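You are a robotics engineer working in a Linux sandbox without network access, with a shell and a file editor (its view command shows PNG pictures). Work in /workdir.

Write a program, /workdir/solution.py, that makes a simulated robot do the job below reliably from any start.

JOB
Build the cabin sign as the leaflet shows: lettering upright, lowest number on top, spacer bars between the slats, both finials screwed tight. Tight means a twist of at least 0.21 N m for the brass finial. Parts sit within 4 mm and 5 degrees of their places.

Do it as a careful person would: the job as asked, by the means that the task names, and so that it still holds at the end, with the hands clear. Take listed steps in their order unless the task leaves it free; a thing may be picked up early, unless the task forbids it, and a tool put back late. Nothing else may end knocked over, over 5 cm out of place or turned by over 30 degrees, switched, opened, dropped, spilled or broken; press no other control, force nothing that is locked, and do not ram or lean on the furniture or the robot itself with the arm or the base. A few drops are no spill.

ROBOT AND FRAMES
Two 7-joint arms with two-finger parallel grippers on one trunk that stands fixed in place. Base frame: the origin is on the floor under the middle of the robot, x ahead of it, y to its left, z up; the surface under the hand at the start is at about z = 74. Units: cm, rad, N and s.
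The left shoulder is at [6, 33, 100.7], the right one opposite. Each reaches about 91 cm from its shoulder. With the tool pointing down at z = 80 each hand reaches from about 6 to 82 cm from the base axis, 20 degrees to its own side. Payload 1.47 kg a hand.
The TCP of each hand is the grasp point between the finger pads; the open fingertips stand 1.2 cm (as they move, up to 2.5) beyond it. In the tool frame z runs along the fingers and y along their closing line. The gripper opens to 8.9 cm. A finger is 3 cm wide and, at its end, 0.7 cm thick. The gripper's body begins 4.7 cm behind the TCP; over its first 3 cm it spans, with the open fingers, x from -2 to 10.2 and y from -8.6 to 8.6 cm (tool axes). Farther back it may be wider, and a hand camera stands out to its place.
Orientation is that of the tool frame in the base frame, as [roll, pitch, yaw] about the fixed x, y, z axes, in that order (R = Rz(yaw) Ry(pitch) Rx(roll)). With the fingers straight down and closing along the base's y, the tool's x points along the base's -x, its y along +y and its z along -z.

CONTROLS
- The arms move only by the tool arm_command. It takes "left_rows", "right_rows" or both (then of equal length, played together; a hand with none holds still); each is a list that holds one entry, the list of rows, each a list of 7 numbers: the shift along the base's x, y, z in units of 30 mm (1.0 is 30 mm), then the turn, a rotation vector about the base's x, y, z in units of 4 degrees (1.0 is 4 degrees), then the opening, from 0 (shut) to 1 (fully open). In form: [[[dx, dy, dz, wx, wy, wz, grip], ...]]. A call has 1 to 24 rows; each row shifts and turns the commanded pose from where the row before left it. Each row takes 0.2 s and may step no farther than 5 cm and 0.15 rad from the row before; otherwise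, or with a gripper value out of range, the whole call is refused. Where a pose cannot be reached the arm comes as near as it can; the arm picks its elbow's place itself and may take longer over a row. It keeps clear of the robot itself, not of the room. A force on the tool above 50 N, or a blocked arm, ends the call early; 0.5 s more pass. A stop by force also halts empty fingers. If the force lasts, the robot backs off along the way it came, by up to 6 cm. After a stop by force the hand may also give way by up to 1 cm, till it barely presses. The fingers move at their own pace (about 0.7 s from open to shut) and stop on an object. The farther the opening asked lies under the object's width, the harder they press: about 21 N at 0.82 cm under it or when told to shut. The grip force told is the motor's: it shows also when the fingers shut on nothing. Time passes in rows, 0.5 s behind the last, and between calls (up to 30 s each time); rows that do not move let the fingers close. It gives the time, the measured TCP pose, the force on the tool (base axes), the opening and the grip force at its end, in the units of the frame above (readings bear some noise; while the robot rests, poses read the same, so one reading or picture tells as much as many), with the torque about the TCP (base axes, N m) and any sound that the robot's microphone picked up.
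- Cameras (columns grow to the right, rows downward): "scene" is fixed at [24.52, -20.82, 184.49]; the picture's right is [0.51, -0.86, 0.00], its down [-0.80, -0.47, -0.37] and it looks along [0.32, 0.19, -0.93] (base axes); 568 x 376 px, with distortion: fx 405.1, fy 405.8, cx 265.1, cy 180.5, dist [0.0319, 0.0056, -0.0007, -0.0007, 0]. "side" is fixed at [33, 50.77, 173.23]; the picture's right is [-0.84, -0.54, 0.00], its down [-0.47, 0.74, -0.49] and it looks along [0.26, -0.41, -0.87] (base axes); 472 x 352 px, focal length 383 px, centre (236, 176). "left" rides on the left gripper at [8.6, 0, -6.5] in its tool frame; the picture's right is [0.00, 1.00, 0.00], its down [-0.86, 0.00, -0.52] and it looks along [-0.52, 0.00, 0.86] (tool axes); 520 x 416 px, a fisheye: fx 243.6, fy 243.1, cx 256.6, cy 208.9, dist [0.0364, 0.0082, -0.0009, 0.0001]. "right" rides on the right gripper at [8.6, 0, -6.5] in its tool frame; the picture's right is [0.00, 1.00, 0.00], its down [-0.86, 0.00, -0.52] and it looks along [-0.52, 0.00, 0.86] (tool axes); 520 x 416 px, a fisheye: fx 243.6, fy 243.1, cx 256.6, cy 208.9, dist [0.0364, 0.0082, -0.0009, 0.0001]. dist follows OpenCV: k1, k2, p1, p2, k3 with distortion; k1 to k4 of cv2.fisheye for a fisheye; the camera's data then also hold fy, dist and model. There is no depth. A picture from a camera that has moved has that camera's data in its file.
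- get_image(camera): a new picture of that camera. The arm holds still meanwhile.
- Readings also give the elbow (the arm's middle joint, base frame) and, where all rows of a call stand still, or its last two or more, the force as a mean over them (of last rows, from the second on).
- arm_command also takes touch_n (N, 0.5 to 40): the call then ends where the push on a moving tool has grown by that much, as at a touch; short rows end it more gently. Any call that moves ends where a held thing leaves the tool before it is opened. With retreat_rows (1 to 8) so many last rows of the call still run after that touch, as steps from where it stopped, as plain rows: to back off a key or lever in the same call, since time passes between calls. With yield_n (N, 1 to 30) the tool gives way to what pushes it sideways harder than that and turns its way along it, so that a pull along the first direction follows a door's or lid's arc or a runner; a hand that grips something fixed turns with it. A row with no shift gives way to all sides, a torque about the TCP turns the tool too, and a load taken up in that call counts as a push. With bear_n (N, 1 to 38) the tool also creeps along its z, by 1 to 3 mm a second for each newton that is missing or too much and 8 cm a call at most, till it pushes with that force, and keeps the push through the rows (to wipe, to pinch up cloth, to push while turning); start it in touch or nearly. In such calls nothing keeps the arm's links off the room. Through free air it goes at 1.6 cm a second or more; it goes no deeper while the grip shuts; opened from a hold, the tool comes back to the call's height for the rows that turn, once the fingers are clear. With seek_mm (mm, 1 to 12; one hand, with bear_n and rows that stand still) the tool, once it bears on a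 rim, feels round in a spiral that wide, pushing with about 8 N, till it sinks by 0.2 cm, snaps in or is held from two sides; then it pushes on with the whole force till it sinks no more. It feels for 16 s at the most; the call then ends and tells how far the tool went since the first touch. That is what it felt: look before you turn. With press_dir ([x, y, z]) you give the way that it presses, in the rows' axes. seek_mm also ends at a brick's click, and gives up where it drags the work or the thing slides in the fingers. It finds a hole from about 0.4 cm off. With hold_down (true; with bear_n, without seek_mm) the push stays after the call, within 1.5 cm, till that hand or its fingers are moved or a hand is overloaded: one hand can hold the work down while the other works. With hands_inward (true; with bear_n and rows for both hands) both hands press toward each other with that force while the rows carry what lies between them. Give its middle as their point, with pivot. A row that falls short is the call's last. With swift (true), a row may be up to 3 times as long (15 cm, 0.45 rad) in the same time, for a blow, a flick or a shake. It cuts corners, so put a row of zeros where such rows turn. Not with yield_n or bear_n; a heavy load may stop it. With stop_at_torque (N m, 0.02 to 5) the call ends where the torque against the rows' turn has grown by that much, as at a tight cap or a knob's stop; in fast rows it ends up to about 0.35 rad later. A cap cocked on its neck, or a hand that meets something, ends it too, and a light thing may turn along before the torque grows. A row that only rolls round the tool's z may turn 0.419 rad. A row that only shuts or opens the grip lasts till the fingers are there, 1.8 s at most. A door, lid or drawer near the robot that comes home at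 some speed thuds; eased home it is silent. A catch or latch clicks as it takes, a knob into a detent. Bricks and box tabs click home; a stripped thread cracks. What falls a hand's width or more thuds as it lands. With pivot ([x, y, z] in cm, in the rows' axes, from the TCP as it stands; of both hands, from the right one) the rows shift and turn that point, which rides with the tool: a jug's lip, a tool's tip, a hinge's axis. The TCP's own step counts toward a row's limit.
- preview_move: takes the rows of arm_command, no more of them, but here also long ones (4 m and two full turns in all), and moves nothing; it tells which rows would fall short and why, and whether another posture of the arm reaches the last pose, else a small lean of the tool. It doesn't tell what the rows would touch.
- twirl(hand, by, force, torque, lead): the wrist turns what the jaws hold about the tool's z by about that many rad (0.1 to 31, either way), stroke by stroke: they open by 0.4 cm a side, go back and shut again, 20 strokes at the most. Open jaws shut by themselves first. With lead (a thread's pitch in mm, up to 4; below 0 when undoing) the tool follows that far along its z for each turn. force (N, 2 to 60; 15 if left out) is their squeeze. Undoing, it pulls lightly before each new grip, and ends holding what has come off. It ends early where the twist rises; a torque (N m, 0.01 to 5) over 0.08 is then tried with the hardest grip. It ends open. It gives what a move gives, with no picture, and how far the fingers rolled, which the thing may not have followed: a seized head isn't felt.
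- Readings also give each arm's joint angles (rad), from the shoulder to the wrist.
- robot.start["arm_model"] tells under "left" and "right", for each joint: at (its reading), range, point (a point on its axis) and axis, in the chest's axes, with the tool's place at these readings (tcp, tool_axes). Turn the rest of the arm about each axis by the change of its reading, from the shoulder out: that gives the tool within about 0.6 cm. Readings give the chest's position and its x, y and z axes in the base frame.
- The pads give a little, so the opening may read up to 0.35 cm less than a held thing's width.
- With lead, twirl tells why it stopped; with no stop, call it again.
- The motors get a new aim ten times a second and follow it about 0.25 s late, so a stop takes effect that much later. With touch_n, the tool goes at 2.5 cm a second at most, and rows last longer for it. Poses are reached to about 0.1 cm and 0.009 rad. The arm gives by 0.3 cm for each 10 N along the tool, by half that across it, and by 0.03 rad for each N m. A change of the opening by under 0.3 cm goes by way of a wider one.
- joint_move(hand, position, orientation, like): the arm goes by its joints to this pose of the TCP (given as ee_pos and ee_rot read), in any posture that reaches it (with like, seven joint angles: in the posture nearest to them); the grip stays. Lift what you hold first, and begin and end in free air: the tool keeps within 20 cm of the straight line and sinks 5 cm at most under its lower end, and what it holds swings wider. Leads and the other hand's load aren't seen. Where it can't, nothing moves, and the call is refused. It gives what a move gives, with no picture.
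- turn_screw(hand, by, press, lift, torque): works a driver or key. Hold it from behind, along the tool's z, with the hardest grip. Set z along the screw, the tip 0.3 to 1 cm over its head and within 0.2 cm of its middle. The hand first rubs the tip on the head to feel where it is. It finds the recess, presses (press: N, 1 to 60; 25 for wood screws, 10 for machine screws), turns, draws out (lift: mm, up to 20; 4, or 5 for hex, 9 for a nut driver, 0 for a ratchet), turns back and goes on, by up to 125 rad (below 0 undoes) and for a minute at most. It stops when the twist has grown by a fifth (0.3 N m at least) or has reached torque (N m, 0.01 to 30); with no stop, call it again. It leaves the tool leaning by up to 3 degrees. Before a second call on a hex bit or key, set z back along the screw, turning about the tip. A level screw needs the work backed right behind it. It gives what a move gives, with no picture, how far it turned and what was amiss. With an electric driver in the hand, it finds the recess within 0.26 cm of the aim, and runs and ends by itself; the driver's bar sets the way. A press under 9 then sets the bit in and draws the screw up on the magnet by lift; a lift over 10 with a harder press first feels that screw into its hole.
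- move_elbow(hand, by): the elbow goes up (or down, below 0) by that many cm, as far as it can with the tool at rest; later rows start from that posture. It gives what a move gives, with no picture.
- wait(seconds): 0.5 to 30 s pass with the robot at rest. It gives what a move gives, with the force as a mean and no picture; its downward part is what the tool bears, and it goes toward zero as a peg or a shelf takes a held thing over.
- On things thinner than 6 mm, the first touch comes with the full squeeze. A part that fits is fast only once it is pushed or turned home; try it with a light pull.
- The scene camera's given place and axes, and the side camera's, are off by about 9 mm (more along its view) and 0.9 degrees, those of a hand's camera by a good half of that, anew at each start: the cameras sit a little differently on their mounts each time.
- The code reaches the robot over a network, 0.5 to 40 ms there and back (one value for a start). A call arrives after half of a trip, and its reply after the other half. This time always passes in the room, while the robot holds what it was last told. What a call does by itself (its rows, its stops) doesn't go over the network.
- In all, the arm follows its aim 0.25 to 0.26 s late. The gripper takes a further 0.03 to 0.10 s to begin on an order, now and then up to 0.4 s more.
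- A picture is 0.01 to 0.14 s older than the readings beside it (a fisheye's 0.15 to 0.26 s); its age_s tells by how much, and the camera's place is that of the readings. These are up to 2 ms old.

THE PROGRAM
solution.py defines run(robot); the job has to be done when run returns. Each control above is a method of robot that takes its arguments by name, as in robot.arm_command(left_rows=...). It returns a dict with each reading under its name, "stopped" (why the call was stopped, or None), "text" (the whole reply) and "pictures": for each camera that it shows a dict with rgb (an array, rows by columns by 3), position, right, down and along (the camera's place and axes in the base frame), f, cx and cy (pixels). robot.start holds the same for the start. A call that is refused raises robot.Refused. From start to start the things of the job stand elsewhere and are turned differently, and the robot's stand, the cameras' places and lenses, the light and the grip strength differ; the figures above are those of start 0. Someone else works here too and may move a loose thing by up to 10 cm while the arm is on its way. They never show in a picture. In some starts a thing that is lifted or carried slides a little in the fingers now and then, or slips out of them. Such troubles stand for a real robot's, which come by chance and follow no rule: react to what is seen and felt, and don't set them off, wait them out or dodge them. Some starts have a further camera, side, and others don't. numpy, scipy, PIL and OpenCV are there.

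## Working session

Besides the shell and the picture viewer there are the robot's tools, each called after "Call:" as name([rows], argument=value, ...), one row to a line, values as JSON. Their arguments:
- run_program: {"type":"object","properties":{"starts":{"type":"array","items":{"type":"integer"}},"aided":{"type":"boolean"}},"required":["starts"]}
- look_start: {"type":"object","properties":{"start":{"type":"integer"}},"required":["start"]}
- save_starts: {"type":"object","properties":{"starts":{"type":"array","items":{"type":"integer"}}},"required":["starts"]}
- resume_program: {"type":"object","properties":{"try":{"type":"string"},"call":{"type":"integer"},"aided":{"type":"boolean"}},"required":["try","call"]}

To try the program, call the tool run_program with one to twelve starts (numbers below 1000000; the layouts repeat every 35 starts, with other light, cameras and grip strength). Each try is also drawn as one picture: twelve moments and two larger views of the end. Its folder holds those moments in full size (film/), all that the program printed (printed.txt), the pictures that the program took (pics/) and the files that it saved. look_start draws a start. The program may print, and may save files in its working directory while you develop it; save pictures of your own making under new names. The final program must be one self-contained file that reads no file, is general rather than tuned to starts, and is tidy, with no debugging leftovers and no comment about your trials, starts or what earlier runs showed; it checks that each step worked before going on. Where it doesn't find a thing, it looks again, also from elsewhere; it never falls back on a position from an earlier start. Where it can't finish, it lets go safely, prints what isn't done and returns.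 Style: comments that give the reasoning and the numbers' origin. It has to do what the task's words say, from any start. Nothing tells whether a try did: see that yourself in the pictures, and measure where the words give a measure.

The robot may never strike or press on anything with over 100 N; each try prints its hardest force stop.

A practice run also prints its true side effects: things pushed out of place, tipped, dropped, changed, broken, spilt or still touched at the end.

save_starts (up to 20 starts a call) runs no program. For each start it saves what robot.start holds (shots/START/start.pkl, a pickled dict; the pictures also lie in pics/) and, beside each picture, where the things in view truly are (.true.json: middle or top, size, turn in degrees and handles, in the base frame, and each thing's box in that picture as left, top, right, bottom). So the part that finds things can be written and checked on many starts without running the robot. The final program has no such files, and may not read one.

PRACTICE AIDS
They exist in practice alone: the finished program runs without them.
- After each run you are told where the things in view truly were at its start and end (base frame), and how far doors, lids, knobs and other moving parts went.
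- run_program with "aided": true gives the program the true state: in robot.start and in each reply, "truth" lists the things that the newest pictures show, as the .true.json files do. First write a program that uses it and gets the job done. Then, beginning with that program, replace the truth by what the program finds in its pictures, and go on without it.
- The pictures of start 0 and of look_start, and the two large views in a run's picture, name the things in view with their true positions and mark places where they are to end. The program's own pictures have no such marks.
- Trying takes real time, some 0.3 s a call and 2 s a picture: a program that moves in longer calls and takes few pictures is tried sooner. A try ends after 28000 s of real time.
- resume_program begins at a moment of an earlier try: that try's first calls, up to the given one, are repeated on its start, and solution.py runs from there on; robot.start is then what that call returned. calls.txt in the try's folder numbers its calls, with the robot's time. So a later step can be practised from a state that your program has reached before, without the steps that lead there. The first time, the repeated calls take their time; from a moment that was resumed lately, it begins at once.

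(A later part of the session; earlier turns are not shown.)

```bash
cd /workdir && cat src/j_grasp.py src/k_hands.py
```

```text
# --------------------------------------------------------------------------------------
# Ways to hold each part.
# --------------------------------------------------------------------------------------
TIP_ROOM = 0.25  # the fingertips stop this short of what a part lies on
# The hand as balls (middle, radius), to tell quickly which two holds go together.
HAND_BALLS = np.array([(0, 0, 0.8, 2.1), (0, 0, -2, 2.5), (0, 3, -6.5, 3.3), (0, -3, -6.5, 3.3),
                       (0, 2, -11, 4.6), (0, -2, -11, 4.6), (0, 0, -17, 7), (0, 0, -25, 12),
                       (9.4, 0, -7.9, 3.0), (-4.5, 0, -10, 2.6)])


def bar_holds(kind):
    """Holds across a bar, leaning along it: TCP, approach, closing line, width, how far the
    fingers reach past the bar's near face (the bite), and cost."""
    shape = SHAPES[kind]
    long, post = shape.long_axis, kind == "post"
    for face in (side * axis for axis in (X, Y, Z) if axis @ long == 0 for side in (1, -1)):
        closing = np.cross(face, long)
        width, height = 2 * shape.half @ np.abs(closing), shape.half @ np.abs(face)
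        for lean, along in itertools.product(np.arange(-60, 61, 15) * DEG,
                                             (-4, -1, 2, 5) if post else (-10.7, -8, -3, 0, 3, 8, 10.7)):
            approach = -np.cos(lean) * face - np.sin(lean) * long
            # The fingers' lowest corner covers both sides of a post's groove, and stays
            # above the clips that the slats stand in.
            corner = max(TIP_ROOM - height, height - (3.0 if post else 2.1))
            back = (corner + TIP * np.cos(lean) + FINGER_HALF_WIDTH * abs(np.sin(lean)))
            middle = (corner + height) / 2
            point = along * long + middle * face - approach * (back - middle) / np.cos(lean)
            if post or abs(lean) < 0.8:
                cost = lean ** 2 * (0.7 if post else 3) + (along / 8) ** 2
                yield point, approach, closing, width, height - corner, cost
        for lean in np.arange(-30, 31, 15)[:5 * post] * DEG:
            approach = -np.cos(lean) * long - np.sin(lean) * face
            yield (POST_HEIGHT / 2 - 0.5) * long + approach * -0.5, approach, closing, width, 2, 2 * lean ** 2


def finial_holds():
    """By the ball: along the axis, as the thread needs it, or aslant, to fetch it from far
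    out or to stand it up. Aslant, the ball is near the fingers' corner, which spares the table.
    One that has rolled against something may only be taken by its two ends."""
    for bearing in np.arange(0, 360, 15) * DEG:
        out, closing = heading(bearing), heading(bearing + np.pi / 2)
        for lean in np.arange(0, 121, 15) * DEG:
            approach = -np.cos(lean) * Z - np.sin(lean) * out
            for deep, aside in ((1.5, 0.6), (1.5, -0.6)) if lean > 0.6 else ((1.1, 0),):
                point = aside * np.cross(closing, approach) - deep * approach
                yield point, approach, closing, 2 * BALL_RADIUS, 1, lean ** 2
        for aside in (0.6, -0.6):
            yield FINIAL_MIDDLE + aside * closing + 1.5 * out, -out, Z, BALL_HEIGHT + BALL_RADIUS, 1, 4


class Holds:
    """All holds of a kind of part, as tool poses in the part's frame."""

    def __init__(self, kind):
        holds, points = [], skin_of(kind, 1.3)
        for point, approach, closing, width, *rest in finial_holds() if kind == "finial" else bar_holds(kind):
            for side in (1, -1):
                T = pose(point, axes(approach, side * np.cross(closing, approach)))
                if Boxes(hand_boxes(tenth(width))[8:]).distance(carry(inv(T), points)).min() > 0.6:
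                    holds.append((T, width, *rest))
        self.T, self.width, self.bite, self.cost = map(np.array, zip(*holds))

    def beside(self, tool):
        """Which holds leave room for another hand with this pose in the part's frame."""
        middles, radii = HAND_BALLS[:, :3], HAND_BALLS[:, 3]
        own = middles @ self.T[:, :3, :3].transpose(0, 2, 1) + self.T[:, None, :3, 3]
        gaps = norm(own[:, :, None] - carry(tool, middles)) - radii[:, None] - radii
        return gaps.min((1, 2)) > 0.3


holds_of = functools.lru_cache(None)(Holds)


def square_up(thing):
    """Closing pads centre a part and turn two of its faces flat against them."""
    T, middle = thing.local, np.zeros(3)
    if thing.kind != "finial" or abs(T[1, 2]) > 0.7:
        pinched = max((side * axis for axis in T[:3, :3].T for side in (1, -1)), key=Y.dot)
        turn = np.cross(pinched, Y)
        T = pose(1.2 * Z, rot(unit(turn) * np.arcsin(norm(turn)))) @ pose(-1.2 * Z) @ T
        middle = FINIAL_MIDDLE * (thing.kind == "finial")
    thing.local = shifted(T, -carry(T, middle)[1] * Y)


def straighten(finial, depth):
    """The camera beside the fingers sees well in which direction a finial's foot is, but its
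    distance only to 0.4 cm and its lean to 3 degrees. Unless the pictures plainly say otherwise,
    the finial is taken to be straight, with its foot at this depth along the tool's z."""
    T, eye = finial.local, MOUNT[:3, 3]
    foot = carry(T, -BALL_HEIGHT * Z)
    if T[2, 2] < -np.cos(6 * DEG):
        if abs(foot[2] - depth) < 0.35:
            foot = eye + (foot - eye) * (depth - eye[2]) / (foot[2] - eye[2])
        finial.local = pose(foot - BALL_HEIGHT * Z, axes(-Z, T[:3, 0]))


def foot_depth(finial):
    return carry(finial.local, -BALL_HEIGHT * Z)[2]


class Place:
    """Where a part is to go: its pose, and from how high it comes straight down."""
    hover, screwed = 6.0, False

    def __init__(self, local, cost=0.0):
        self.local, self.cost = local, cost

    @property
    def T(self):
        return self.local

    def tool(self, part, height):
        """The tool's pose that puts the part in its fingers so high above the place."""
        return shifted(self.T @ inv(part.local), height * Z)


class Joint(Place):
    """A place in the sign. It goes with the parts that are there already (mates): each offers
    a mortise, groove or stud at the point mouth of its own frame. The seat's pose is local,
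    counted from midway between the mouths, and the part enters them from entry cm above it."""

    def __init__(self, mates, mouth, local, entry, screwed=False):
        super().__init__(local)
        self.mates, self.mouth, self.entry, self.screwed = mates, mouth, entry, screwed
        # What goes into the grooves has to pass the studs beside them first.
        self.hover = entry + (STUD_LENGTH if entry > STUD_LENGTH else 0) + 2.2

    @property
    def mouths(self):
        return np.array([carry(mate.T, self.mouth) for mate in self.mates])

    @property
    def T(self):
        mouths = self.mouths
        along = mouths[1] - mouths[0] if len(mouths) > 1 else self.mates[0].T[:3, 0]
        return pose(mouths.mean(0), axes(Z, along)) @ self.local

    def misses(self, part):
        """How far from each mouth the spot of a part is that has to enter it."""
        return carry(part.T @ inv(shifted(self.T, self.entry * Z)), self.mouths) - self.mouths

    def seats(self, part):
        """Whether a part sits here within the job's 4 mm and 5 degrees."""
        shift, turn = apart(part.T, self.T)
        return shift < 0.4 and (turn < 5 * DEG or self.screwed)


# --------------------------------------------------------------------------------------
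# Picking up, handing over and setting down.
# --------------------------------------------------------------------------------------
STAND_OFF = 7.0  # a hand comes straight in from this far, and has its last look from there
HANDOVER_COST = 2.5  # as against the costs of holds, which stay under 2 while they are sound


def strayed(planned, wanted):
    """Whether a pose is too far from the one that was checked for room to go there unchecked."""
    shift, turn = apart(planned, wanted)
    return shift > 1.5 or turn > 0.1


def on_table(thing, T):
    """The pose T, lowered until the thing rests on the table."""
    return shifted(T, (TABLE_Z - thing.skin(T)[:, 2].min()) * Z)


class Hands(Lookout):
    handled = None  # the thing that was last reached for

    @staticmethod
    def strokes(arm, near, far):
        """Postures at both ends of straight moves, and which moves the arm can make at ease."""
        good = near[:, 2, 2] < 0.5
        q = np.zeros((2, len(near), 7))
        if good.any():
            q[0, good], first = arm.chain.solve(near[good])
            q[1, good], second = arm.chain.solve(far[good], q[0, good])
            good[good] = first & second
        # A large change in a joint means that the stroke passes close by a singular posture.
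        good &= (arm.chain.room(q).min(0) > 0.1) & (np.abs(q[0] - q[1]).max(1) < 1.1)
        return q.transpose(1, 0, 2), good & (q[:, :, 3].min(0) > 0.62)

    def endings(self, arm, thing, tools, widths, places):
        """The ways to set a thing down with these holds: (cost, hold's index, place, postures)."""
        obstacles, found = self.obstacles([thing]), {}
        for place in places:
            near = place.T @ tools
            keep = np.flatnonzero(near[:, 2, 2] < (-0.999 if place.screwed else -0.3))
            postures, good = self.strokes(arm, near[keep], pose(place.hover * Z) @ near[keep])
            if place.screwed:  # upright, and with nearly a whole turn of the wrist ahead
                good &= arm.chain.turn_ahead(postures[:, 0]) > 5.35
            for k, q in zip(keep[good], postures[good]):
                cost = place.cost + 0.15 / arm.chain.room(q).min() + 0.5 * (1 + near[k, 2, 2])
                if cost < found.get(k, [np.inf])[0] - 0.02:
                    if arm.clearance(np.linspace(*q, 4), obstacles, widths[k] + 1.2).min() > 0.1:
                        found[k] = cost, k, place, q
        return list(found.values())

    def ending(self, thing, places):
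        """How the hand that holds a thing can set it down as it is: (place, postures), or None."""
        ways = self.endings(thing.holder, thing, inv(thing.local)[None], [thing.holder.gap], places)
        return ways[0][2:] if ways else None

    def prospects(self, thing, places):
        """For each arm and hold, the cost of getting the thing to one of the places from there,
        with up to two handovers."""
        holds = holds_of(thing.kind)
        costs = {arm: np.full(len(holds.T), np.inf) for arm in self.arms}
        for arm in self.arms:
            for cost, k, _, _ in self.endings(arm, thing, holds.T, holds.width, places):
                costs[arm][k] = cost + holds.cost[k]
        if thing.kind != "finial":
            together = np.array([holds.beside(T) for T in holds.T])
            for arm in self.arms * 2:
                onward = np.where(together, costs[arm.other], np.inf).min(1)
                costs[arm] = np.minimum(costs[arm], onward + holds.cost + HANDOVER_COST)
        return costs

    def reaches(self, thing, costs):
        """The holds of a thing that the arms reach, the cheapest first: (cost, arm, hold's index,
        tool pose, slant, postures). A bar that lies too far out to be gripped squarely is gripped
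        at a slant, askew or tipped about its length; the closing fingers turn it to them."""
        holds, found, slants = holds_of(thing.kind), [], [0 * Z]
        along = thing.T[:3, :3] @ thing.shape.long_axis
        if abs(along[2]) < 0.3 and thing.kind != "finial":
            slants += [side * DEG * slant for side in (1, -1)
                       for slant in (12 * Z, 25 * Z, 38 * Z, 7 * along, 13 * along, 19 * along)]
        for arm, slant in itertools.product(self.arms, slants):
            near = thing.T @ holds.T
            pads = near[:, :3, 3] + 1.2 * near[:, :3, 2]
            near[:, :3, :3] = rot(slant) @ near[:, :3, :3]
            near[:, :3, 3] = pads - 1.2 * near[:, :3, 2]
            # A tipped hand has to stay higher for its lower finger, at the cost of the other's bite.
            higher = (holds.width / 2 + 1.5) * abs(slant @ along)
            near[:, 2, 3] += higher
            keep = np.flatnonzero(np.isfinite(costs[arm]) & (near[:, 2, 2] < -0.4) & (higher < 0.4 * holds.bite))
            postures, good = self.strokes(arm, near[keep], pose(STAND_OFF * Z) @ near[keep])
            for k, q in zip(keep[good], postures[good]):
                cost = costs[arm][k] + 14 * norm(slant) + higher[k] + 0.15 / arm.chain.room(q).min()
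                cost += 2 * thing.missed * RANDOM.random()  # so that a bad hold is not tried for ever
                found.append((cost + 0.5 * near[k, 2, 2], arm, k, near[k], norm(slant), q))
        return sorted(found, key=operator.itemgetter(0))

    def beginning(self, thing, costs):
        """The cheapest way to take hold of a thing: arm, tool pose in the thing's frame, width,
        opening and postures. Where room is short, the fingers open less or stay higher."""
        holds, obstacles, best = holds_of(thing.kind), self.obstacles([thing]), (np.inf,)
        for cost, arm, k, tool, slant, (low, high) in self.reaches(thing, costs):
            turned = thing.skin(tool @ inv(holds.T[k])) + 0.5 * Z
            if cost > best[0] or (slant and obstacles.distance(turned).min() < 0):
                continue
            across = (holds.width[k] + 2 * FINGER_HALF_WIDTH * np.sin(slant)) / np.cos(slant)
            rises = np.r_[holds.bite[k] * np.array([0, 0.18, 0.36]), STAND_OFF / 2, STAND_OFF]
            postures = low + rises[:, None] / STAND_OFF * (high - low)
            for play, narrow in ((1.8, 0), (1.2, 0.4), (0.7, 1.5)):
                gap = min(across + play, FULL_GAP)
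                room = arm.clearance(postures, obstacles, gap)
                for n, shallow in enumerate((0, 0.8, 2.5 + 20 * slant)):
                    if cost + narrow + shallow < best[0] and room[n:].min() > 0.12:
                        hold = inv(thing.T) @ shifted(tool, rises[n] * Z)
                        best = cost + narrow + shallow, arm, hold, holds.width[k], gap, postures[[n, -1]]
        return best[1:]

    def grip(self, arm, thing, hold, width):
        """Feels its way onto a thing, shuts the fingers and checks what is between them."""
        goal, start = thing.T @ hold, arm.aim
        arm.line(goal, pace=0.5, touch_n=TOUCH)
        if apart(arm.tool, goal)[0] < 0.4:
            gap = arm.gap
            arm.fingers(0)
            if -0.5 < arm.gap - width < 0.25:  # the pads give by up to 0.35 cm
                return
            arm.fingers(gap)
        arm.line(start)
        thing.missed += 1
        raise Trouble(f"the {arm.side} hand did not get hold of the {thing}")

    def pick(self, thing, arm, hold, width, gap, postures):
        before = thing.T
        self.travel(arm, shifted(before @ hold, STAND_OFF * Z), postures[1], postures)
        if arm.clearance(arm.q, self.obstacles(), FULL_GAP)[0] > 0.5:
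            arm.fingers(FULL_GAP)
        # Someone may have moved it while the arm was on its way.
        there = track(thing, [self.look(arm)], self.things)
        shift, turn = apart(thing.T, before)
        if not there or shift > 1 or (turn > 0.15 and thing.kind != "finial"):
            raise Trouble(f"the {thing} is not where it was")
        arm.fingers(gap)
        arm.correct(shifted(thing.T @ hold, STAND_OFF * Z))
        self.grip(arm, thing, hold, width)
        thing.pass_to(arm)
        square_up(thing)
        self.lift(arm, STAND_OFF)

    def lift(self, arm, rise):
        """Takes a load straight up, and all the way out if it is within the sign."""
        points, (T, half) = arm.held.skin(), self.sign_box(POST_WIDTH / 2)
        if Boxes([(T, half)]).distance(points).min() < 0:
            top = T[2, 3] + (-1 if arm.held.kind == "post" else 1) * half[2]
            rise = max(rise, top + 2 - points[:, 2].min())
        if arm.line(shifted(arm.aim, rise * Z), pace=0.8, touch_n=SNAG):
            raise Trouble(f"the {arm.held} is caught on something")
        arm.feel_hold()

    def meeting(self, thing, costs):
        """Where two hands can both hold a thing: the taker's hold, the thing's pose, and the
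        postures of giver and taker."""
        giver, holds = thing.holder, holds_of(thing.kind)
        taker, given, obstacles = giver.other, inv(thing.local), self.obstacles()
        poses = np.tile(np.eye(4), (1500, 1, 1))
        poses[:, :3, :3] = Rotation.random(len(poses), random_state=0).as_matrix()
        # Well over the table, low, and away from the sign, in case the thing slips.
        poses[:, :3, 3] = RANDOM.uniform((self.front + 12, -18, TABLE_Z + 14),
                                         (68, 18, TABLE_Z + 38), (len(poses), 3))
        crowding = np.maximum(18 - Boxes([self.sign_box(POST_WIDTH / 2)]).distance(poses[:, :3, 3]), 0)
        fitting = np.flatnonzero(holds.beside(given) & np.isfinite(costs[taker]))
        for k in sorted(fitting, key=costs[taker].item)[:12]:
            (giving, one), (taking, other) = (self.strokes(arm, poses @ T, poses @ T @ pose(-STAND_OFF * Z))
                                              for arm, T in ((giver, given), (taker, holds.T[k])))
            ease = np.minimum(giver.chain.room(giving), taker.chain.room(taking)).min(1)
            # Arms whose wrists have changed sides can hardly get past each other afterwards.
            spread = poses[:, 1, :3] @ (carry(given, -25 * Z) - carry(holds.T[k], -25 * Z))
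            crossing = np.maximum(22 - spread * np.sign(giver.chain.shoulder[1]), 0)
            cost = (0.5 / np.maximum(ease, 0.01) + 0.1 * (poses[:, 2, 3] + crowding + crossing)
                    + 0.2 * norm(giving[:, 0] - giver.q)
                    + 2 * (Chain.cramped(giving) | Chain.cramped(taking)).any(1))
            for n in sorted(np.flatnonzero(one & other), key=cost.item)[:80]:
                if (giver.clearance(giving[n, 0], obstacles, FULL_GAP, giver.load())[0] > 2.5
                        and giver.clearance(giving[n, 1], obstacles, FULL_GAP)[0] > 2
                        and taker.clearance(taking[n], obstacles, FULL_GAP).min() > 2
                        and taker.clearance(taking[n], Boxes(giver.boxes(giving[n, 0], giver.gap + 1.8)),
                                            holds.width[k] + 1.8).min() > 0.5):
                    return k, poses[n], giving[n], taking[n]
        raise NoWay(f"the hands cannot pass the {thing} to each other")

    def hand_over(self, thing, costs):
        giver, holds = thing.holder, holds_of(thing.kind)
        taker = giver.other
        k, T, giving, taking = self.meeting(thing, costs)
        self.travel(giver, T @ inv(thing.local), giving[0], giving)
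        self.travel(taker, T @ holds.T[k] @ pose(-STAND_OFF * Z), taking[1])
        taker.fingers(FULL_GAP)
        before = thing.local
        self.check_hold(thing, [self.look(giver), self.look(taker)])
        shift, turn = apart(before, thing.local)
        if shift > 1 or turn > 0.15:
            return  # it is held differently than was thought, so another meeting is needed
        taker.fingers(holds.width[k] + 1.8)
        taker.correct(thing.T @ holds.T[k] @ pose(-STAND_OFF * Z))
        self.grip(taker, thing, holds.T[k], holds.width[k])
        thing.pass_to(taker)
        square_up(thing)
        giver.fingers(giver.gap + 1.8)
        giver.glide(giver.aim @ pose(-STAND_OFF * Z), pace=1.5)

    def check_hold(self, thing, views):
        """Measures how a thing sits in the fingers. It may have swung round between the pads."""
        thing.holder.feel_hold()
        square_up(thing)
        before = thing.local
        for swung in np.array([0, 12, -12, 25, -25, 40, -40, 55, -55, 70, -70]) * DEG:
            thing.local = pose(1.2 * Z, rot(swung * Y)) @ pose(-1.2 * Z) @ before
            if track(thing, views, self.things):
                return orient(thing, views, self.things)
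        thing.local = before
        raise Trouble(f"the {thing} is not in the hand as it was")

    def let_go(self, thing, rise):
        arm = thing.holder
        thing.pass_to(None)
        arm.fingers(arm.gap + 1.2)
        self.draw_off(arm, rise)

    def draw_off(self, arm, rise):
        """Takes an empty hand upward, backward, or as much of both as leaves the most room."""
        back = -STAND_OFF * arm.aim[:3, 2]
        goals = [shifted(arm.aim, way) for way in (rise * Z, back, back + 3 * Z, back / 2 + rise * Z)]
        postures, good = arm.chain.solve(goals, arm.q)
        room = np.array([arm.clearance(np.linspace(arm.q, q, 7)[1:], self.obstacles(), arm.gap)
                         for q in postures])
        merit = np.minimum(room[:, -1], 2) + 10 * np.minimum(room, 0.2).sum(1) + 100 * good
        arm.glide(goals[merit.argmax()], pace=1.5)

    def set_down(self, thing, place, postures):
        """Lowers a thing until the table bears it."""
        arm = thing.holder
        self.travel(arm, place.tool(thing, place.hover), postures[1], postures)
        with contextlib.suppress(Trouble):  # what cannot be seen is set down by feel alone
            self.check_hold(thing, [self.look(arm)])
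        if strayed(arm.tool, place.tool(thing, place.hover)):
            return
        arm.correct(place.tool(thing, place.hover))
        if not arm.line(place.tool(thing, 0.5), pace=0.5, touch_n=TOUCH):
            arm.line(place.tool(thing, -0.4), pace=0.1, touch_n=TOUCH)
        arm.feel_hold()
        self.let_go(thing, place.hover)
        thing.local, thing.level = place.T, True
        thing.laid_at.append(place.T[:3, 3])
        if not track(thing, [self.look(arm)], self.things):
            self.seek(thing)

    def free_spots(self, thing, keep_off=()):
        """Spots on the bare table with room for a thing and the fingers, those near the thing
        and the robot first: their cost, and a pose with x along the room."""
        width, length = np.sort(thing.shape.half)[1:]
        # The table's front left corner is rounded off, and the rack stands to its right.
        low, high = self.middle + (TABLE_FRONT + 4, -54, 0), self.middle + (TABLE_BACK, 42, 0)
        spots = RANDOM.uniform(low, high, (8000, 3)) + (TABLE_Z + 0.4) * Z
        ways = unit(RANDOM.normal(size=spots.shape) * [1, 1, 0])
        lines = spots[:, None] + np.linspace(-length, length, 9)[:, None] * ways[:, None]
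        boxes = [box for other in self.besides(thing) for box in other.boxes()]
        room = Boxes([*boxes, self.room[-1], *keep_off]).distance(lines.reshape(-1, 3))
        room = room.reshape(-1, 9).min(1) - width
        reach = np.array([norm((spots - arm.chain.shoulder)[:, :2]) for arm in self.arms])
        good = ((lines > low) & (lines < high))[..., :2].all((1, 2)) & (room > 2) & (reach.min(0) < 76)
        cost = (norm(spots - thing.T[:3, 3]) / 40 + np.maximum(reach - 60, 0).sum(0) / 8
                + 6 / np.clip(room, 1, 12) + np.maximum(self.front + 12 - spots[:, 0], 0) / 8)
        for earlier in thing.laid_at:  # if it has to be moved again, that spot was no good
            cost += 2 * (norm(spots - earlier) < 6)
        while good.any():
            k = np.where(good, cost, np.inf).argmin()
            good &= (norm(spots - spots[k]) > 5) | ((np.abs(ways @ ways[k]) < 0.85) & (length > 5))
            yield cost[k], pose(spots[k], axes(Z, ways[k]))

    def free_places(self, thing, keep_off=()):
        """All the ways in which a thing can rest on the eight best free spots."""
        rolls = [rot(k * 90 * DEG * X) for k in range(4)]
        stances = {"post": [roll @ rot(90 * DEG * Y) for roll in rolls], "rail": rolls[::2],
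                   "finial": [np.eye(3), rot(-86 * DEG * Y)]}.get(thing.kind, rolls)
        places = []
        for cost, spot in itertools.islice(self.free_spots(thing, keep_off), 8):
            for yaw, stance in itertools.product((0, np.pi), stances):
                T = on_table(thing, spot @ pose(turn=rot(yaw * Z) @ stance))
                # A finial that cannot be stood up at once is laid with its ball towards the robot.
                lying = (thing.kind == "finial") * (5 * (1 - T[2, 2]) + T[0, 2])
                places.append(Place(T, cost + lying))
        return places

    def relay_places(self, finial, joints):
        """A finial is too small to go from hand to hand, so it is stood where the hand that
        reaches its stud can take it."""
        costs, places = self.prospects(finial, joints), []
        for cost, spot in self.free_spots(finial):
            if len(places) < 12 and self.beginning(Thing("finial", on_table(finial, spot)), costs):
                places.append(Place(on_table(finial, spot), cost - 5))
        return places

    def put_aside(self, thing, keep_off=(), bound_for=()):
        relays = self.relay_places(thing, bound_for) if bound_for and thing.kind == "finial" else []
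        self.bring(thing, relays + self.free_places(thing, keep_off), self.set_down)
        print(f"the {thing} has been moved to a free spot")

    def drag(self, thing):
        """Draws a level bar away from what it lies against, with the shut fingertips on its top."""
        points, obstacles = thing.skin(), self.obstacles([thing])
        walls = Boxes([(T, half) for other in self.besides(thing) for T, half in other.boxes()
                       if T[2, 3] + np.abs(T[2, :3]) @ half > points[:, 2].min() + 0.3] + self.room[-1:])
        across = unit(np.cross(Z, thing.T[:3, :3] @ thing.shape.long_axis))
        pull = max((length * across for length in (1, -1, 1.7, -1.7, 2.5, -2.5)),
                   key=lambda pull: walls.distance(points + pull).min())
        if (not thing.level or thing.T[0, 3] + pull[0] < self.front + 3
                or walls.distance(points + pull).min() < walls.distance(points).min() + 0.3):
            raise NoWay(f"there is no room to draw the {thing} out")
        # The fingers' edge stays 0.4 cm inside the bar's.
        way, width = unit(pull), np.ptp(points @ across)
        spot = np.r_[thing.T[:2, 3], points[:, 2].max() + TIP]
        spot += max(FINGER_HALF_WIDTH + 0.4 - width / 2, 0) * way
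        for arm, side in itertools.product(self.arms, (1, -1)):
            near = np.array([pose(spot + move, axes(-Z, side * way)) for move in (0, pull)])
            postures, good = self.strokes(arm, near, pose(STAND_OFF * Z) @ near)
            if good.all() and arm.clearance(postures.reshape(-1, 7), obstacles, 0).min() > 0.1:
                self.handled = thing
                arm.fingers(0)
                self.travel(arm, shifted(near[0], STAND_OFF * Z), postures[0, 1], postures[:, 0])
                arm.line(shifted(near[0], -0.3 * Z), pace=0.3, touch_n=TOUCH)
                if apart(arm.tool, near[0])[0] < 0.4:
                    arm.line(arm.aim, rest=3, bear_n=5)
                    arm.line(shifted(arm.aim, pull), pace=0.25, bear_n=5)
                print("   dragged", arm.tool[:3, 3] - near[1, :3, 3], arm.force)
                arm.correct(shifted(arm.tool, STAND_OFF * Z))
                thing.local, thing.sure = shifted(thing.T, pull), False
                return print(f"the {thing} has been drawn out")
        raise NoWay(f"no hand can draw the {thing} out")

    def bring(self, thing, places, finish):
        """Gets a thing into a hand that can take it to one of the places, and calls finish."""
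        self.handled, blocked = thing, collections.Counter()
        for _ in range(8):
            way = thing.holder and self.ending(thing, places)
            if way:
                finish(thing, *way)
                if not thing.holder:
                    return
                continue
            if not thing.holder and not thing.sure:
                self.study(thing)
            costs = self.prospects(thing, places)
            if thing.holder:
                self.hand_over(thing, costs)
                continue
            plan = self.beginning(thing, {arm: costs[arm] + 5 * blocked[arm] for arm in self.arms})
            if not plan or blocked[plan[0]] > 1:
                raise NoWay(f"no hand can take the {thing} to its place")
            try:
                self.pick(thing, *plan)
            except NoWay:  # the other hand, or another hold, may have a way there
                blocked[plan[0]] += 1
                thing.missed += 1
        raise NoWay(f"the {thing} does not come into a hand the right way")
```

```bash
cd /workdir && cat src/e_cell.py src/c_shapes.py
```

```text
# --------------------------------------------------------------------------------------
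# The work cell: what stands where, and how an arm gets about without touching it.
# --------------------------------------------------------------------------------------
# The bench's furniture in cm from the point midway between the two boards, a few cm larger
# than it measures, since the boards lie up to 2 cm off their usual spots.
TABLE_FRONT, TABLE_BACK, TABLE_HALF_WIDTH = -20.0, 58.0, 59.0
FURNITURE = [((TABLE_FRONT - 4, -63, TABLE_Z - 6), (62, 63, TABLE_Z)),  # table top
             ((31, -46, 104), (62, 14, 140)),  # wall shelf with its brackets and basket
             ((27, -75, 148), (62, 45, 190)),  # upper shelf
             ((57, -90, 60), (70, 90, 190)),  # wall
             ((-90, -100, 40), (12, -61.5, 190))]  # rack; the elbow needs all the room here
# The plate that both arms stand on, and the pole between them, in the base frame.
ROBOT_BODY = [((-20, -48, 60), (15, 48, 76)), ((-12, -5, 74), (2, 5, 190))]


def pointing_down(point, yaw=0.0):
    return pose(point, axes(-Z, heading(yaw)))


class Cell:
    def __init__(self, robot):
        self.robot = robot
        self.left, self.right = self.arms = [Arm(robot, "left"), Arm(robot, "right")]
        self.left.other, self.right.other = self.right, self.left
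        self.things = []
        self.middle = None
        # Until the bench has been seen, keep off the rack's side and above anything on the bench.
        self.room = [box_between(*ends) for ends in (*ROBOT_BODY, ((-40, -90, 40), (75, -48, 190)))]
        self.unseen = [box_between((18, -70, 60), (110, 75, TABLE_Z + 22.6))]

    def furnish(self, slat_board, spacer_board):
        """Places the furniture and the leaflet, once the boards' poses are known."""
        self.middle = (slat_board[:3, 3] + spacer_board[:3, 3]) / 2 * [1, 1, 0]
        del self.room[len(ROBOT_BODY):]
        self.room += [box_between(self.middle + low, self.middle + high) for low, high in FURNITURE]
        # The leaflet, 42 cm wide and 30 cm long, leans back by 29 degrees from a line 19 to
        # 22 cm behind the spacer board's middle.
        foot = pose(spacer_board[:3, 3] * [1, 1, 0] + [18.0, 0, TABLE_Z], rot(29 * DEG * Y))
        self.room.append((foot @ pose((4, 0, 14)), np.array([4, 24.5, 17.5])))

    def named(self, kind, built=None):
        return [thing for thing in self.things if thing.kind == kind and built in (None, thing.built)]

    @property
    def plinth(self):
        return self.named("plinth")[0]

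    @property
    def front(self):
        return self.middle[0] + TABLE_FRONT

    @property
    def loose(self):
        """The parts that lie about."""
        return [thing for thing in self.things
                if thing.kind not in HEAVY and not thing.built and not thing.holder]

    def sign_box(self, half_width):
        """The room above the plinth that the sign takes."""
        half = np.array([SPAN + POST_WIDTH / 2, half_width, (POST_HEIGHT + STUD_LENGTH) / 2])
        return self.plinth.T @ pose((PLINTH[2] / 2 + half[2]) * Z), half

    def besides(self, thing):
        return [other for other in self.things if other is not thing]

    def obstacles(self, without=(), extra=()):
        """Everything but the arms, the things in the hands and those named. A post's stud is
        thickened, or it would slip between the points that stand for the hand."""
        skip = [*without, self.left.held, self.right.held]
        boxes = [(T, np.maximum(half, 0.8 * (thing.kind == "post")))
                 for thing in self.things if thing not in skip for T, half in thing.boxes()]
        return Boxes(self.room + self.unseen + boxes + list(extra))

    @staticmethod
    def bulk(arm):
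        return arm.boxes() + (arm.held.boxes() if arm.held else [])

    @staticmethod
    def way_is_free(arm, a, b, obstacles):
        """Checks the straight way in joint space. It has to keep 2 cm off things, less only
        near an end that is closer than that itself."""
        # No joint moves any point of hand or load faster than these radii.
        travel = np.abs(b - a) @ [70, 70, 35, 55, 35, 40, 17]
        postures = np.linspace(a, b, int(travel / 4) + 3)
        load = arm.load()
        first, last = arm.clearance(postures[[0, -1]], obstacles, arm.gap, load)
        gone = np.linspace(0, travel, len(postures))
        needed = np.minimum(2.0, np.minimum(first + 0.04 * gone, last + 0.04 * gone[::-1]) - 0.3)
        order = sorted(range(1, len(postures) - 1), key=lambda k: (k % 8 != 4, k % 2))
        return all(arm.clearance(postures[k], obstacles, arm.gap, load)[0] >= needed[k]
                   for k in order)

    def route(self, arm, goal, obstacles):
        """Postures that lead to the posture goal: the shortest free path over a few raised
        and drawn-in versions of its ends (Dijkstra, checking edges only when they are due)."""
        nodes = [arm.q, goal]
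        for q in (arm.q, goal, (arm.q + goal) / 2):
            T = arm.chain.forward(q)[0][0]
            inward = unit((arm.chain.shoulder + 30 * X - T[:3, 3]) * [1, 1, 0])
            moves = [up * Z + back * inward
                     for up, back in ((7, 0), (15, 0), (26, 0), (8, 8), (18, 10), (28, 16), (5, 20))]
            moves += [-10 * T[:3, 2], 12 * inward - 10 * T[:3, 2], 4 * Z - 14 * X]
            raised, good = arm.chain.solve([shifted(T, move) for move in moves], q)
            nodes += list(raised[good & (arm.chain.room(raised) > 0.03)])
            nodes.append(np.array([wrap(q[0] + q[2]) / 2, -0.5, 0, 1.9, 0, 1.7, q[6]]))
        roomy = arm.clearance(np.array(nodes), obstacles, arm.gap, arm.load()) > 2.0
        roomy[:2] = True
        # A load is kept over the table if that can be done.
        overboard = arm.chain.forward(nodes)[0][:, 0, 3] < (self.front + 8 if arm.held else -99)
        shunned = overboard | arm.chain.cramped(np.array(nodes))
        queue, done = [(0.0, [0])], set()
        while queue:
            cost, path = heapq.heappop(queue)
            here = path[-1]
            if here in done or (here and not self.way_is_free(arm, nodes[path[-2]], nodes[here],
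                                                               obstacles)):
                continue
            if here == 1:
                return [nodes[k] for k in path[1:]]
            done.add(here)
            for k in np.flatnonzero(roomy):
                step = 1 + norm(nodes[k] - nodes[here]) + 5 * shunned[k]
                heapq.heappush(queue, (cost + step, path + [k]))
        return None

    def travel(self, arm, goal, q, sweep=()):
        """Takes the tool to the pose goal in the posture q. If the other arm is in the way of
        that, or of the postures in sweep that are to follow, it is parked first, and if the two
        are entangled, both are."""
        for yielding in (None, arm.other, arm, arm.other):
            if yielding is arm or (yielding and not yielding.held):
                with contextlib.suppress(NoWay):
                    self.park(yielding)
            other = self.bulk(arm.other)
            room = arm.clearance(np.array([q, *sweep]), Boxes(other), arm.gap, arm.load()).min()
            path = room > (0.5 if yielding else 1.5) and self.route(arm, q, self.obstacles(extra=other))
            if path:
                return self.follow(arm, path, goal)
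        raise NoWay(f"no free way for the {arm.side} arm")

    @staticmethod
    def follow(arm, path, goal):
        """joint_move refuses ways that stray 20 cm from the straight line or sag 5 cm, so
        legs that come near that are halved, and so are long legs that it refuses anyway. Short
        ones that it refuses are played as rows."""
        path = list(path)
        while path:
            tools = arm.chain.forward(np.linspace(arm.q, path[0], 9))[0]
            points = tools[:, :3, 3]
            strays = norm(points - np.linspace(points[0], points[-1], 9)).max()
            sags = min(points[0, 2], points[-1, 2]) - points[:, 2].min()
            if strays < 14 and sags < 3 and arm.swing(path[0], tools[-1] if path[1:] else goal):
                path.pop(0)
            elif norm(path[0] - arm.q) > 0.3:
                path.insert(0, (arm.q + path[0]) / 2)
            else:
                print("   by rows", arm.q, path[0])
                arm.correct(tools[-1] if path[1:] else goal)
                if norm(path.pop(0) - arm.q) > 0.6:
                    raise NoWay(f"the {arm.side} arm cannot go the way that was planned")

    def park(self, arm):
        """Draws a hand back to its own side, high above the table."""
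        obstacles = self.obstacles(extra=self.bulk(arm.other))
        side = np.sign(arm.chain.shoulder[1])
        for x, y in ((30, 48), (30, 42), (28, 36), (27, 34), (26, 31)):
            goal = pointing_down((x, side * y, 114))
            q = arm.chain.solve(goal)[0][0]
            if arm.clearance(q, obstacles, FULL_GAP, arm.load())[0] > 2.5:
                if apart(arm.tool, goal)[0] < 1:
                    return
                path = self.route(arm, q, obstacles)
                if path:
                    return self.follow(arm, path, goal)
        raise NoWay(f"the {arm.side} arm cannot draw back")


# --------------------------------------------------------------------------------------
# The kit. Outer sizes are the kit's; joints and fittings were measured in close pictures.
# --------------------------------------------------------------------------------------
TABLE_Z = 74.0
PLINTH = np.array([34.0, 11.0, 3.6])
SPAN = 13.0  # from the plinth's middle to each mortise, and so to each of the rail's holes
MORTISE = 2.3
POST_WIDTH, POST_HEIGHT = 3.4, 18.2
TENON_WIDTH, TENON_LENGTH = 2.0, 2.2
STUD_RADIUS, STUD_LENGTH = 0.3, 2.2
GROOVE_WIDTH, GROOVE_DEPTH = 1.4, 1.0
SLAT = np.array([24.3, 1.2, 3.6])
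SPACER = np.array([24.3, 1.2, 1.2])
RAIL = np.array([31.0, 4.2, 1.2])
RAIL_HOLE_RADIUS = 0.4
BALL_RADIUS, BALL_HEIGHT, FOOT_RADIUS = 1.45, 2.75, 1.27  # of the finial
FINIAL_MIDDLE = (BALL_RADIUS - BALL_HEIGHT) / 2 * Z  # from the middle of its ball
BOARD = np.array([33.0, 19.0, 0.8])
# Each slat's number and name, and where the name ends. Read from the slat's middle, the number
# runs from -9.3 to -6.25 cm on all of them, and the name begins at -5.4 cm.
SLATS = {"blue": ("18", "WILLOW", 9.1), "red": ("16", "ROWAN", 6.9),
         "black": ("14", "BIRCH", 5.1), "green": ("12", "ALDER", 5.9)}
NUMBER_FROM, NUMBER_TO, NAME_FROM = -9.3, -6.25, -5.4
CORNERS = np.array(list(itertools.product((-1, 1), repeat=3)), float)


class Shape:
    """Boxes (for hiding and colliding) and edges (for fitting to pictures) of one thing."""

    def __init__(self, colour):
        self.colour = colour
        self.boxes, self.samples, self.rods, self.balls = [], [], [], []

    @property
    def half(self):
        return self.boxes[0][1]

    @property
    def long_axis(self):
        return X if self.half[0] > self.half[2] else Z

    def edge(self, a, b, one, other):
        """A straight edge between the faces with these two outward normals."""
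        a, b = np.array(a, float), np.array(b, float)
        count = max(3, int(norm(b - a) / (0.8 if norm(b - a) > 6 else 0.25)))
        for share in np.linspace(0, 1, count + 2)[1:-1]:
            self.samples.append((a + share * (b - a), unit(b - a), one, other))

    def prism(self, outline, bottom, top):
        """The edges of a prism along z. Its outline runs anticlockwise, a hole's clockwise."""
        points = np.array([[x, y, 0.0] for x, y in outline])
        sides = unit(np.cross(np.roll(points, -1, 0) - points, Z))
        for k, (a, b) in enumerate(zip(points, np.roll(points, -1, 0))):
            self.edge(a + top * Z, b + top * Z, sides[k], Z)
            self.edge(a + bottom * Z, b + bottom * Z, sides[k], -Z)
            if np.cross(sides[k - 1], sides[k])[2] > 0.5:
                self.edge(a + bottom * Z, a + top * Z, sides[k - 1], sides[k])

    def block(self, middle, size, colour=None, edges=True):
        middle, half = np.array(middle, float), np.array(size, float) / 2
        self.boxes.append((middle, half, colour or self.colour))
        if edges:
            self.prism(rectangle(middle, half), middle[2] - half[2], middle[2] + half[2])
        return self

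    def ring(self, middle, radius, face, hole):
        for angle in np.arange(16) * np.pi / 8:
            out = heading(angle)
            self.samples.append((middle + radius * out, np.cross(Z, out), face,
                                 -out if hole else out))

    def outline(self, eye):
        """The edge points that face an eye at this place in the shape's frame: their
        places, their edges' directions, and the ways out of the solid."""
        self.samples = np.reshape(self.samples, (-1, 4, 3))
        point, along, one, other = self.samples.transpose(1, 0, 2)
        sight = unit(eye - point)
        a, b = (one * sight).sum(1), (other * sight).sum(1)
        keep = np.maximum(a, b) > 0.02
        groups = [(point[keep], along[keep], unit(one + other)[keep])]
        for middle, radius in self.rods:
            out = unit(np.cross(Z, eye - middle)) * [[1], [-1]]
            groups.append((middle + radius * out, np.array([Z, Z]), out))
        for middle, radius in self.balls:
            frame = axes(eye - middle, np.array([0.3, 0.5, 0.1]))
            out = np.array([heading(a) for a in np.arange(32) * np.pi / 16]) @ frame.T
            sine = min(radius / norm(eye - middle), 0.9)
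            rim = middle + radius * (np.sqrt(1 - sine ** 2) * out + sine * frame[:, 2])
            groups.append((rim, np.cross(frame[:, 2], out), out))
        return [np.concatenate(column) for column in zip(*groups)]


def rectangle(middle, half):
    return [(middle[0] + i * half[0], middle[1] + j * half[1])
            for i, j in ((1, 1), (-1, 1), (-1, -1), (1, -1))]


def plinth_shape():
    shape = Shape("wood").block((0, 0, 0), PLINTH)
    for end in (-SPAN, SPAN):
        hole = rectangle((end, 0), (MORTISE / 2, MORTISE / 2))
        shape.prism(hole[::-1], -PLINTH[2] / 2, PLINTH[2] / 2)
    return shape


def post_shape():
    """Origin in the middle of the body, z towards the stud, x out of the groove."""
    w, h, g = POST_WIDTH / 2, POST_HEIGHT / 2, GROOVE_WIDTH / 2
    shape = Shape("wood").block((0, 0, 0), (2 * w, 2 * w, 2 * h), edges=False)
    floor = w - GROOVE_DEPTH
    shape.prism(rectangle((0, 0), (w, w)) + [(w, -g), (floor, -g), (floor, g), (w, g)], -h, h)
    shape.block((0, 0, -h - TENON_LENGTH / 2), (TENON_WIDTH, TENON_WIDTH, TENON_LENGTH))
    shape.block((0, 0, h + STUD_LENGTH / 2), (0.42, 0.42, STUD_LENGTH), "steel", edges=False)
    shape.rods = [((h + z) * Z, STUD_RADIUS) for z in np.linspace(0.3, STUD_LENGTH - 0.3, 6)]
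    return shape


def rail_shape():
    shape = Shape("wood").block((0, 0, 0), RAIL)
    for end, side in itertools.product((-SPAN, SPAN), (-1, 1)):
        shape.ring(end * X + side * RAIL[2] / 2 * Z, RAIL_HOLE_RADIUS, side * Z, hole=True)
    return shape


def finial_shape():
    """Origin in the middle of the ball, the threaded foot, 1 cm high, towards -z."""
    shape = Shape("brass").block((0, 0, 0), (1.65, 1.65, 1.65), edges=False)
    shape.block((0, 0, 0.5 - BALL_HEIGHT), (1.7, 1.7, 1.0), edges=False)
    shape.balls = [(np.zeros(3), BALL_RADIUS)]
    shape.rods = [((z - BALL_HEIGHT) * Z, FOOT_RADIUS) for z in (0.2, 0.5, 0.8)]
    shape.ring(-BALL_HEIGHT * Z, FOOT_RADIUS, -Z, hole=False)
    return shape


def stud_shape():
    """The end of a post's stud that stands out of the rail, origin at its tip."""
    shape = Shape("steel").block((0, 0, -0.5), (0.4, 0.4, 0.9), edges=False)
    shape.rods = [(-z * Z, STUD_RADIUS) for z in np.linspace(0.1, 0.65, 8)]
    return shape


def slat_board_shape():
    """x towards the block with the two sockets, which is the end far from the robot."""
    shape = Shape("board").block((0, 0, 0), BOARD)
    shape.block((13.2, 0, 1.5), (4.6, 17.0, 2.2), "pine")
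    return shape


def spacer_board_shape():
    shape = Shape("board").block((0, 0, 0), BOARD)
    for x in (-11.0, 4.2):
        shape.block((x, 0.5, 0.8), (0.9, 17.0, 0.8), "pine")
    return shape


SHAPES = {"plinth": plinth_shape(), "post": post_shape(), "rail": rail_shape(),
          "finial": finial_shape(), "stud": stud_shape(),
          "spacer": Shape("cream").block((0, 0, 0), SPACER),
          "slat board": slat_board_shape(), "spacer board": spacer_board_shape(),
          **{colour: Shape(colour).block((0, 0, 0), SLAT)
             for colour in SLATS}}


class Boxes:
    """Boxes in the base frame, each a pose and its half sizes."""

    def __init__(self, boxes):
        poses = np.reshape([T for T, _ in boxes], (-1, 4, 4))
        self.half = np.reshape([half for _, half in boxes], (-1, 1, 3))
        self.turn = poses[:, :3, :3]
        self.middle = poses[:, None, :3, 3]

    def distance(self, points):
        """Signed distance from each point to the nearest box."""
        beyond = np.abs((points - self.middle) @ self.turn) - self.half
        outside = np.maximum(beyond, 0)
        distance = np.sqrt(np.einsum("bpk,bpk->bp", outside, outside))
        inside = np.maximum(np.maximum(beyond[..., 0], beyond[..., 1]), beyond[..., 2])
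        return (distance + np.minimum(inside, 0)).min(0, initial=99.0)

    def meet(self, eye, ways):
        """How many times its way each ray from the eye goes before it meets a box (slab test)."""
        nearest = np.full(len(ways), 1e3)
        for turn, middle, half in zip(self.turn, self.middle, self.half):
            slowness = 1 / (turn.T @ ways.T + 1e-12)
            mid, spread = ((middle - eye) @ turn).T * slowness, half.T * np.abs(slowness)
            enter, leave = (mid - spread).max(0), (mid + spread).min(0)
            np.minimum(nearest, enter, out=nearest, where=(enter < leave) & (leave > 0))
        return nearest


def box_between(low, high):
    low, high = np.array(low, float), np.array(high, float)
    return pose((low + high) / 2), np.abs(high - low) / 2


def skin(box, step):
    """Points all over a box's surface, at most this far apart."""
    T, half = box
    ticks = [np.linspace(-1, 1, int(np.ceil(2 * h / step)) + 1) for h in half]
    grid = np.array(list(itertools.product(*ticks)))
    return carry(T, grid[np.abs(grid).max(1) == 1] * half)


@functools.lru_cache(None)
def skin_of(kind, step):
    shape, sphere = SHAPES[kind], unit(skin((np.eye(4), np.ones(3)), 1.0))
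    return np.vstack([skin((pose(middle), half), step) for middle, half, _ in shape.boxes]
                     + [middle + radius * sphere for middle, radius in shape.balls])


class Thing:
    """A part or a board, and where it is believed to be: in the base frame, or in the tool
    frame of the arm that holds it."""

    def __init__(self, kind, T, level=False):
        self.kind, self.shape = kind, SHAPES[kind]
        self.local, self.holder = T, None
        self.level = level  # it rests level on the table or on another level thing
        self.sure = False  # it has been seen well enough to plan a hold on it
        self.built = False  # it sits in its place in the sign
        self.missed = 0  # how often a hand has failed to get hold of it
        self.laid_at = []  # where it has been set down on the table
        self.watched_from = []  # the directions from which it was seen on its way into a joint
        self.grooves = np.zeros(4)  # what earlier pictures said for each face of a post

    def __str__(self):
        return f"slat {SLATS[self.kind][0]}" if self.kind in SLATS else self.kind

    @property
    def T(self):
        return self.holder.tool @ self.local if self.holder else self.local

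    def move(self, step):
        self.local = self.local @ small_move(step)

    def pass_to(self, holder):
        self.local = inv(holder.tool) @ self.T if holder else self.T
        if self.holder:
            self.holder.held = None
        if holder:
            holder.held = self
        self.holder, self.level = holder, False

    def boxes(self, T=None):
        T = self.T if T is None else T
        return [(T @ pose(middle), half) for middle, half, _ in self.shape.boxes]

    def skin(self, T=None, step=1.3):
        return carry(self.T if T is None else T, skin_of(self.kind, step))
```

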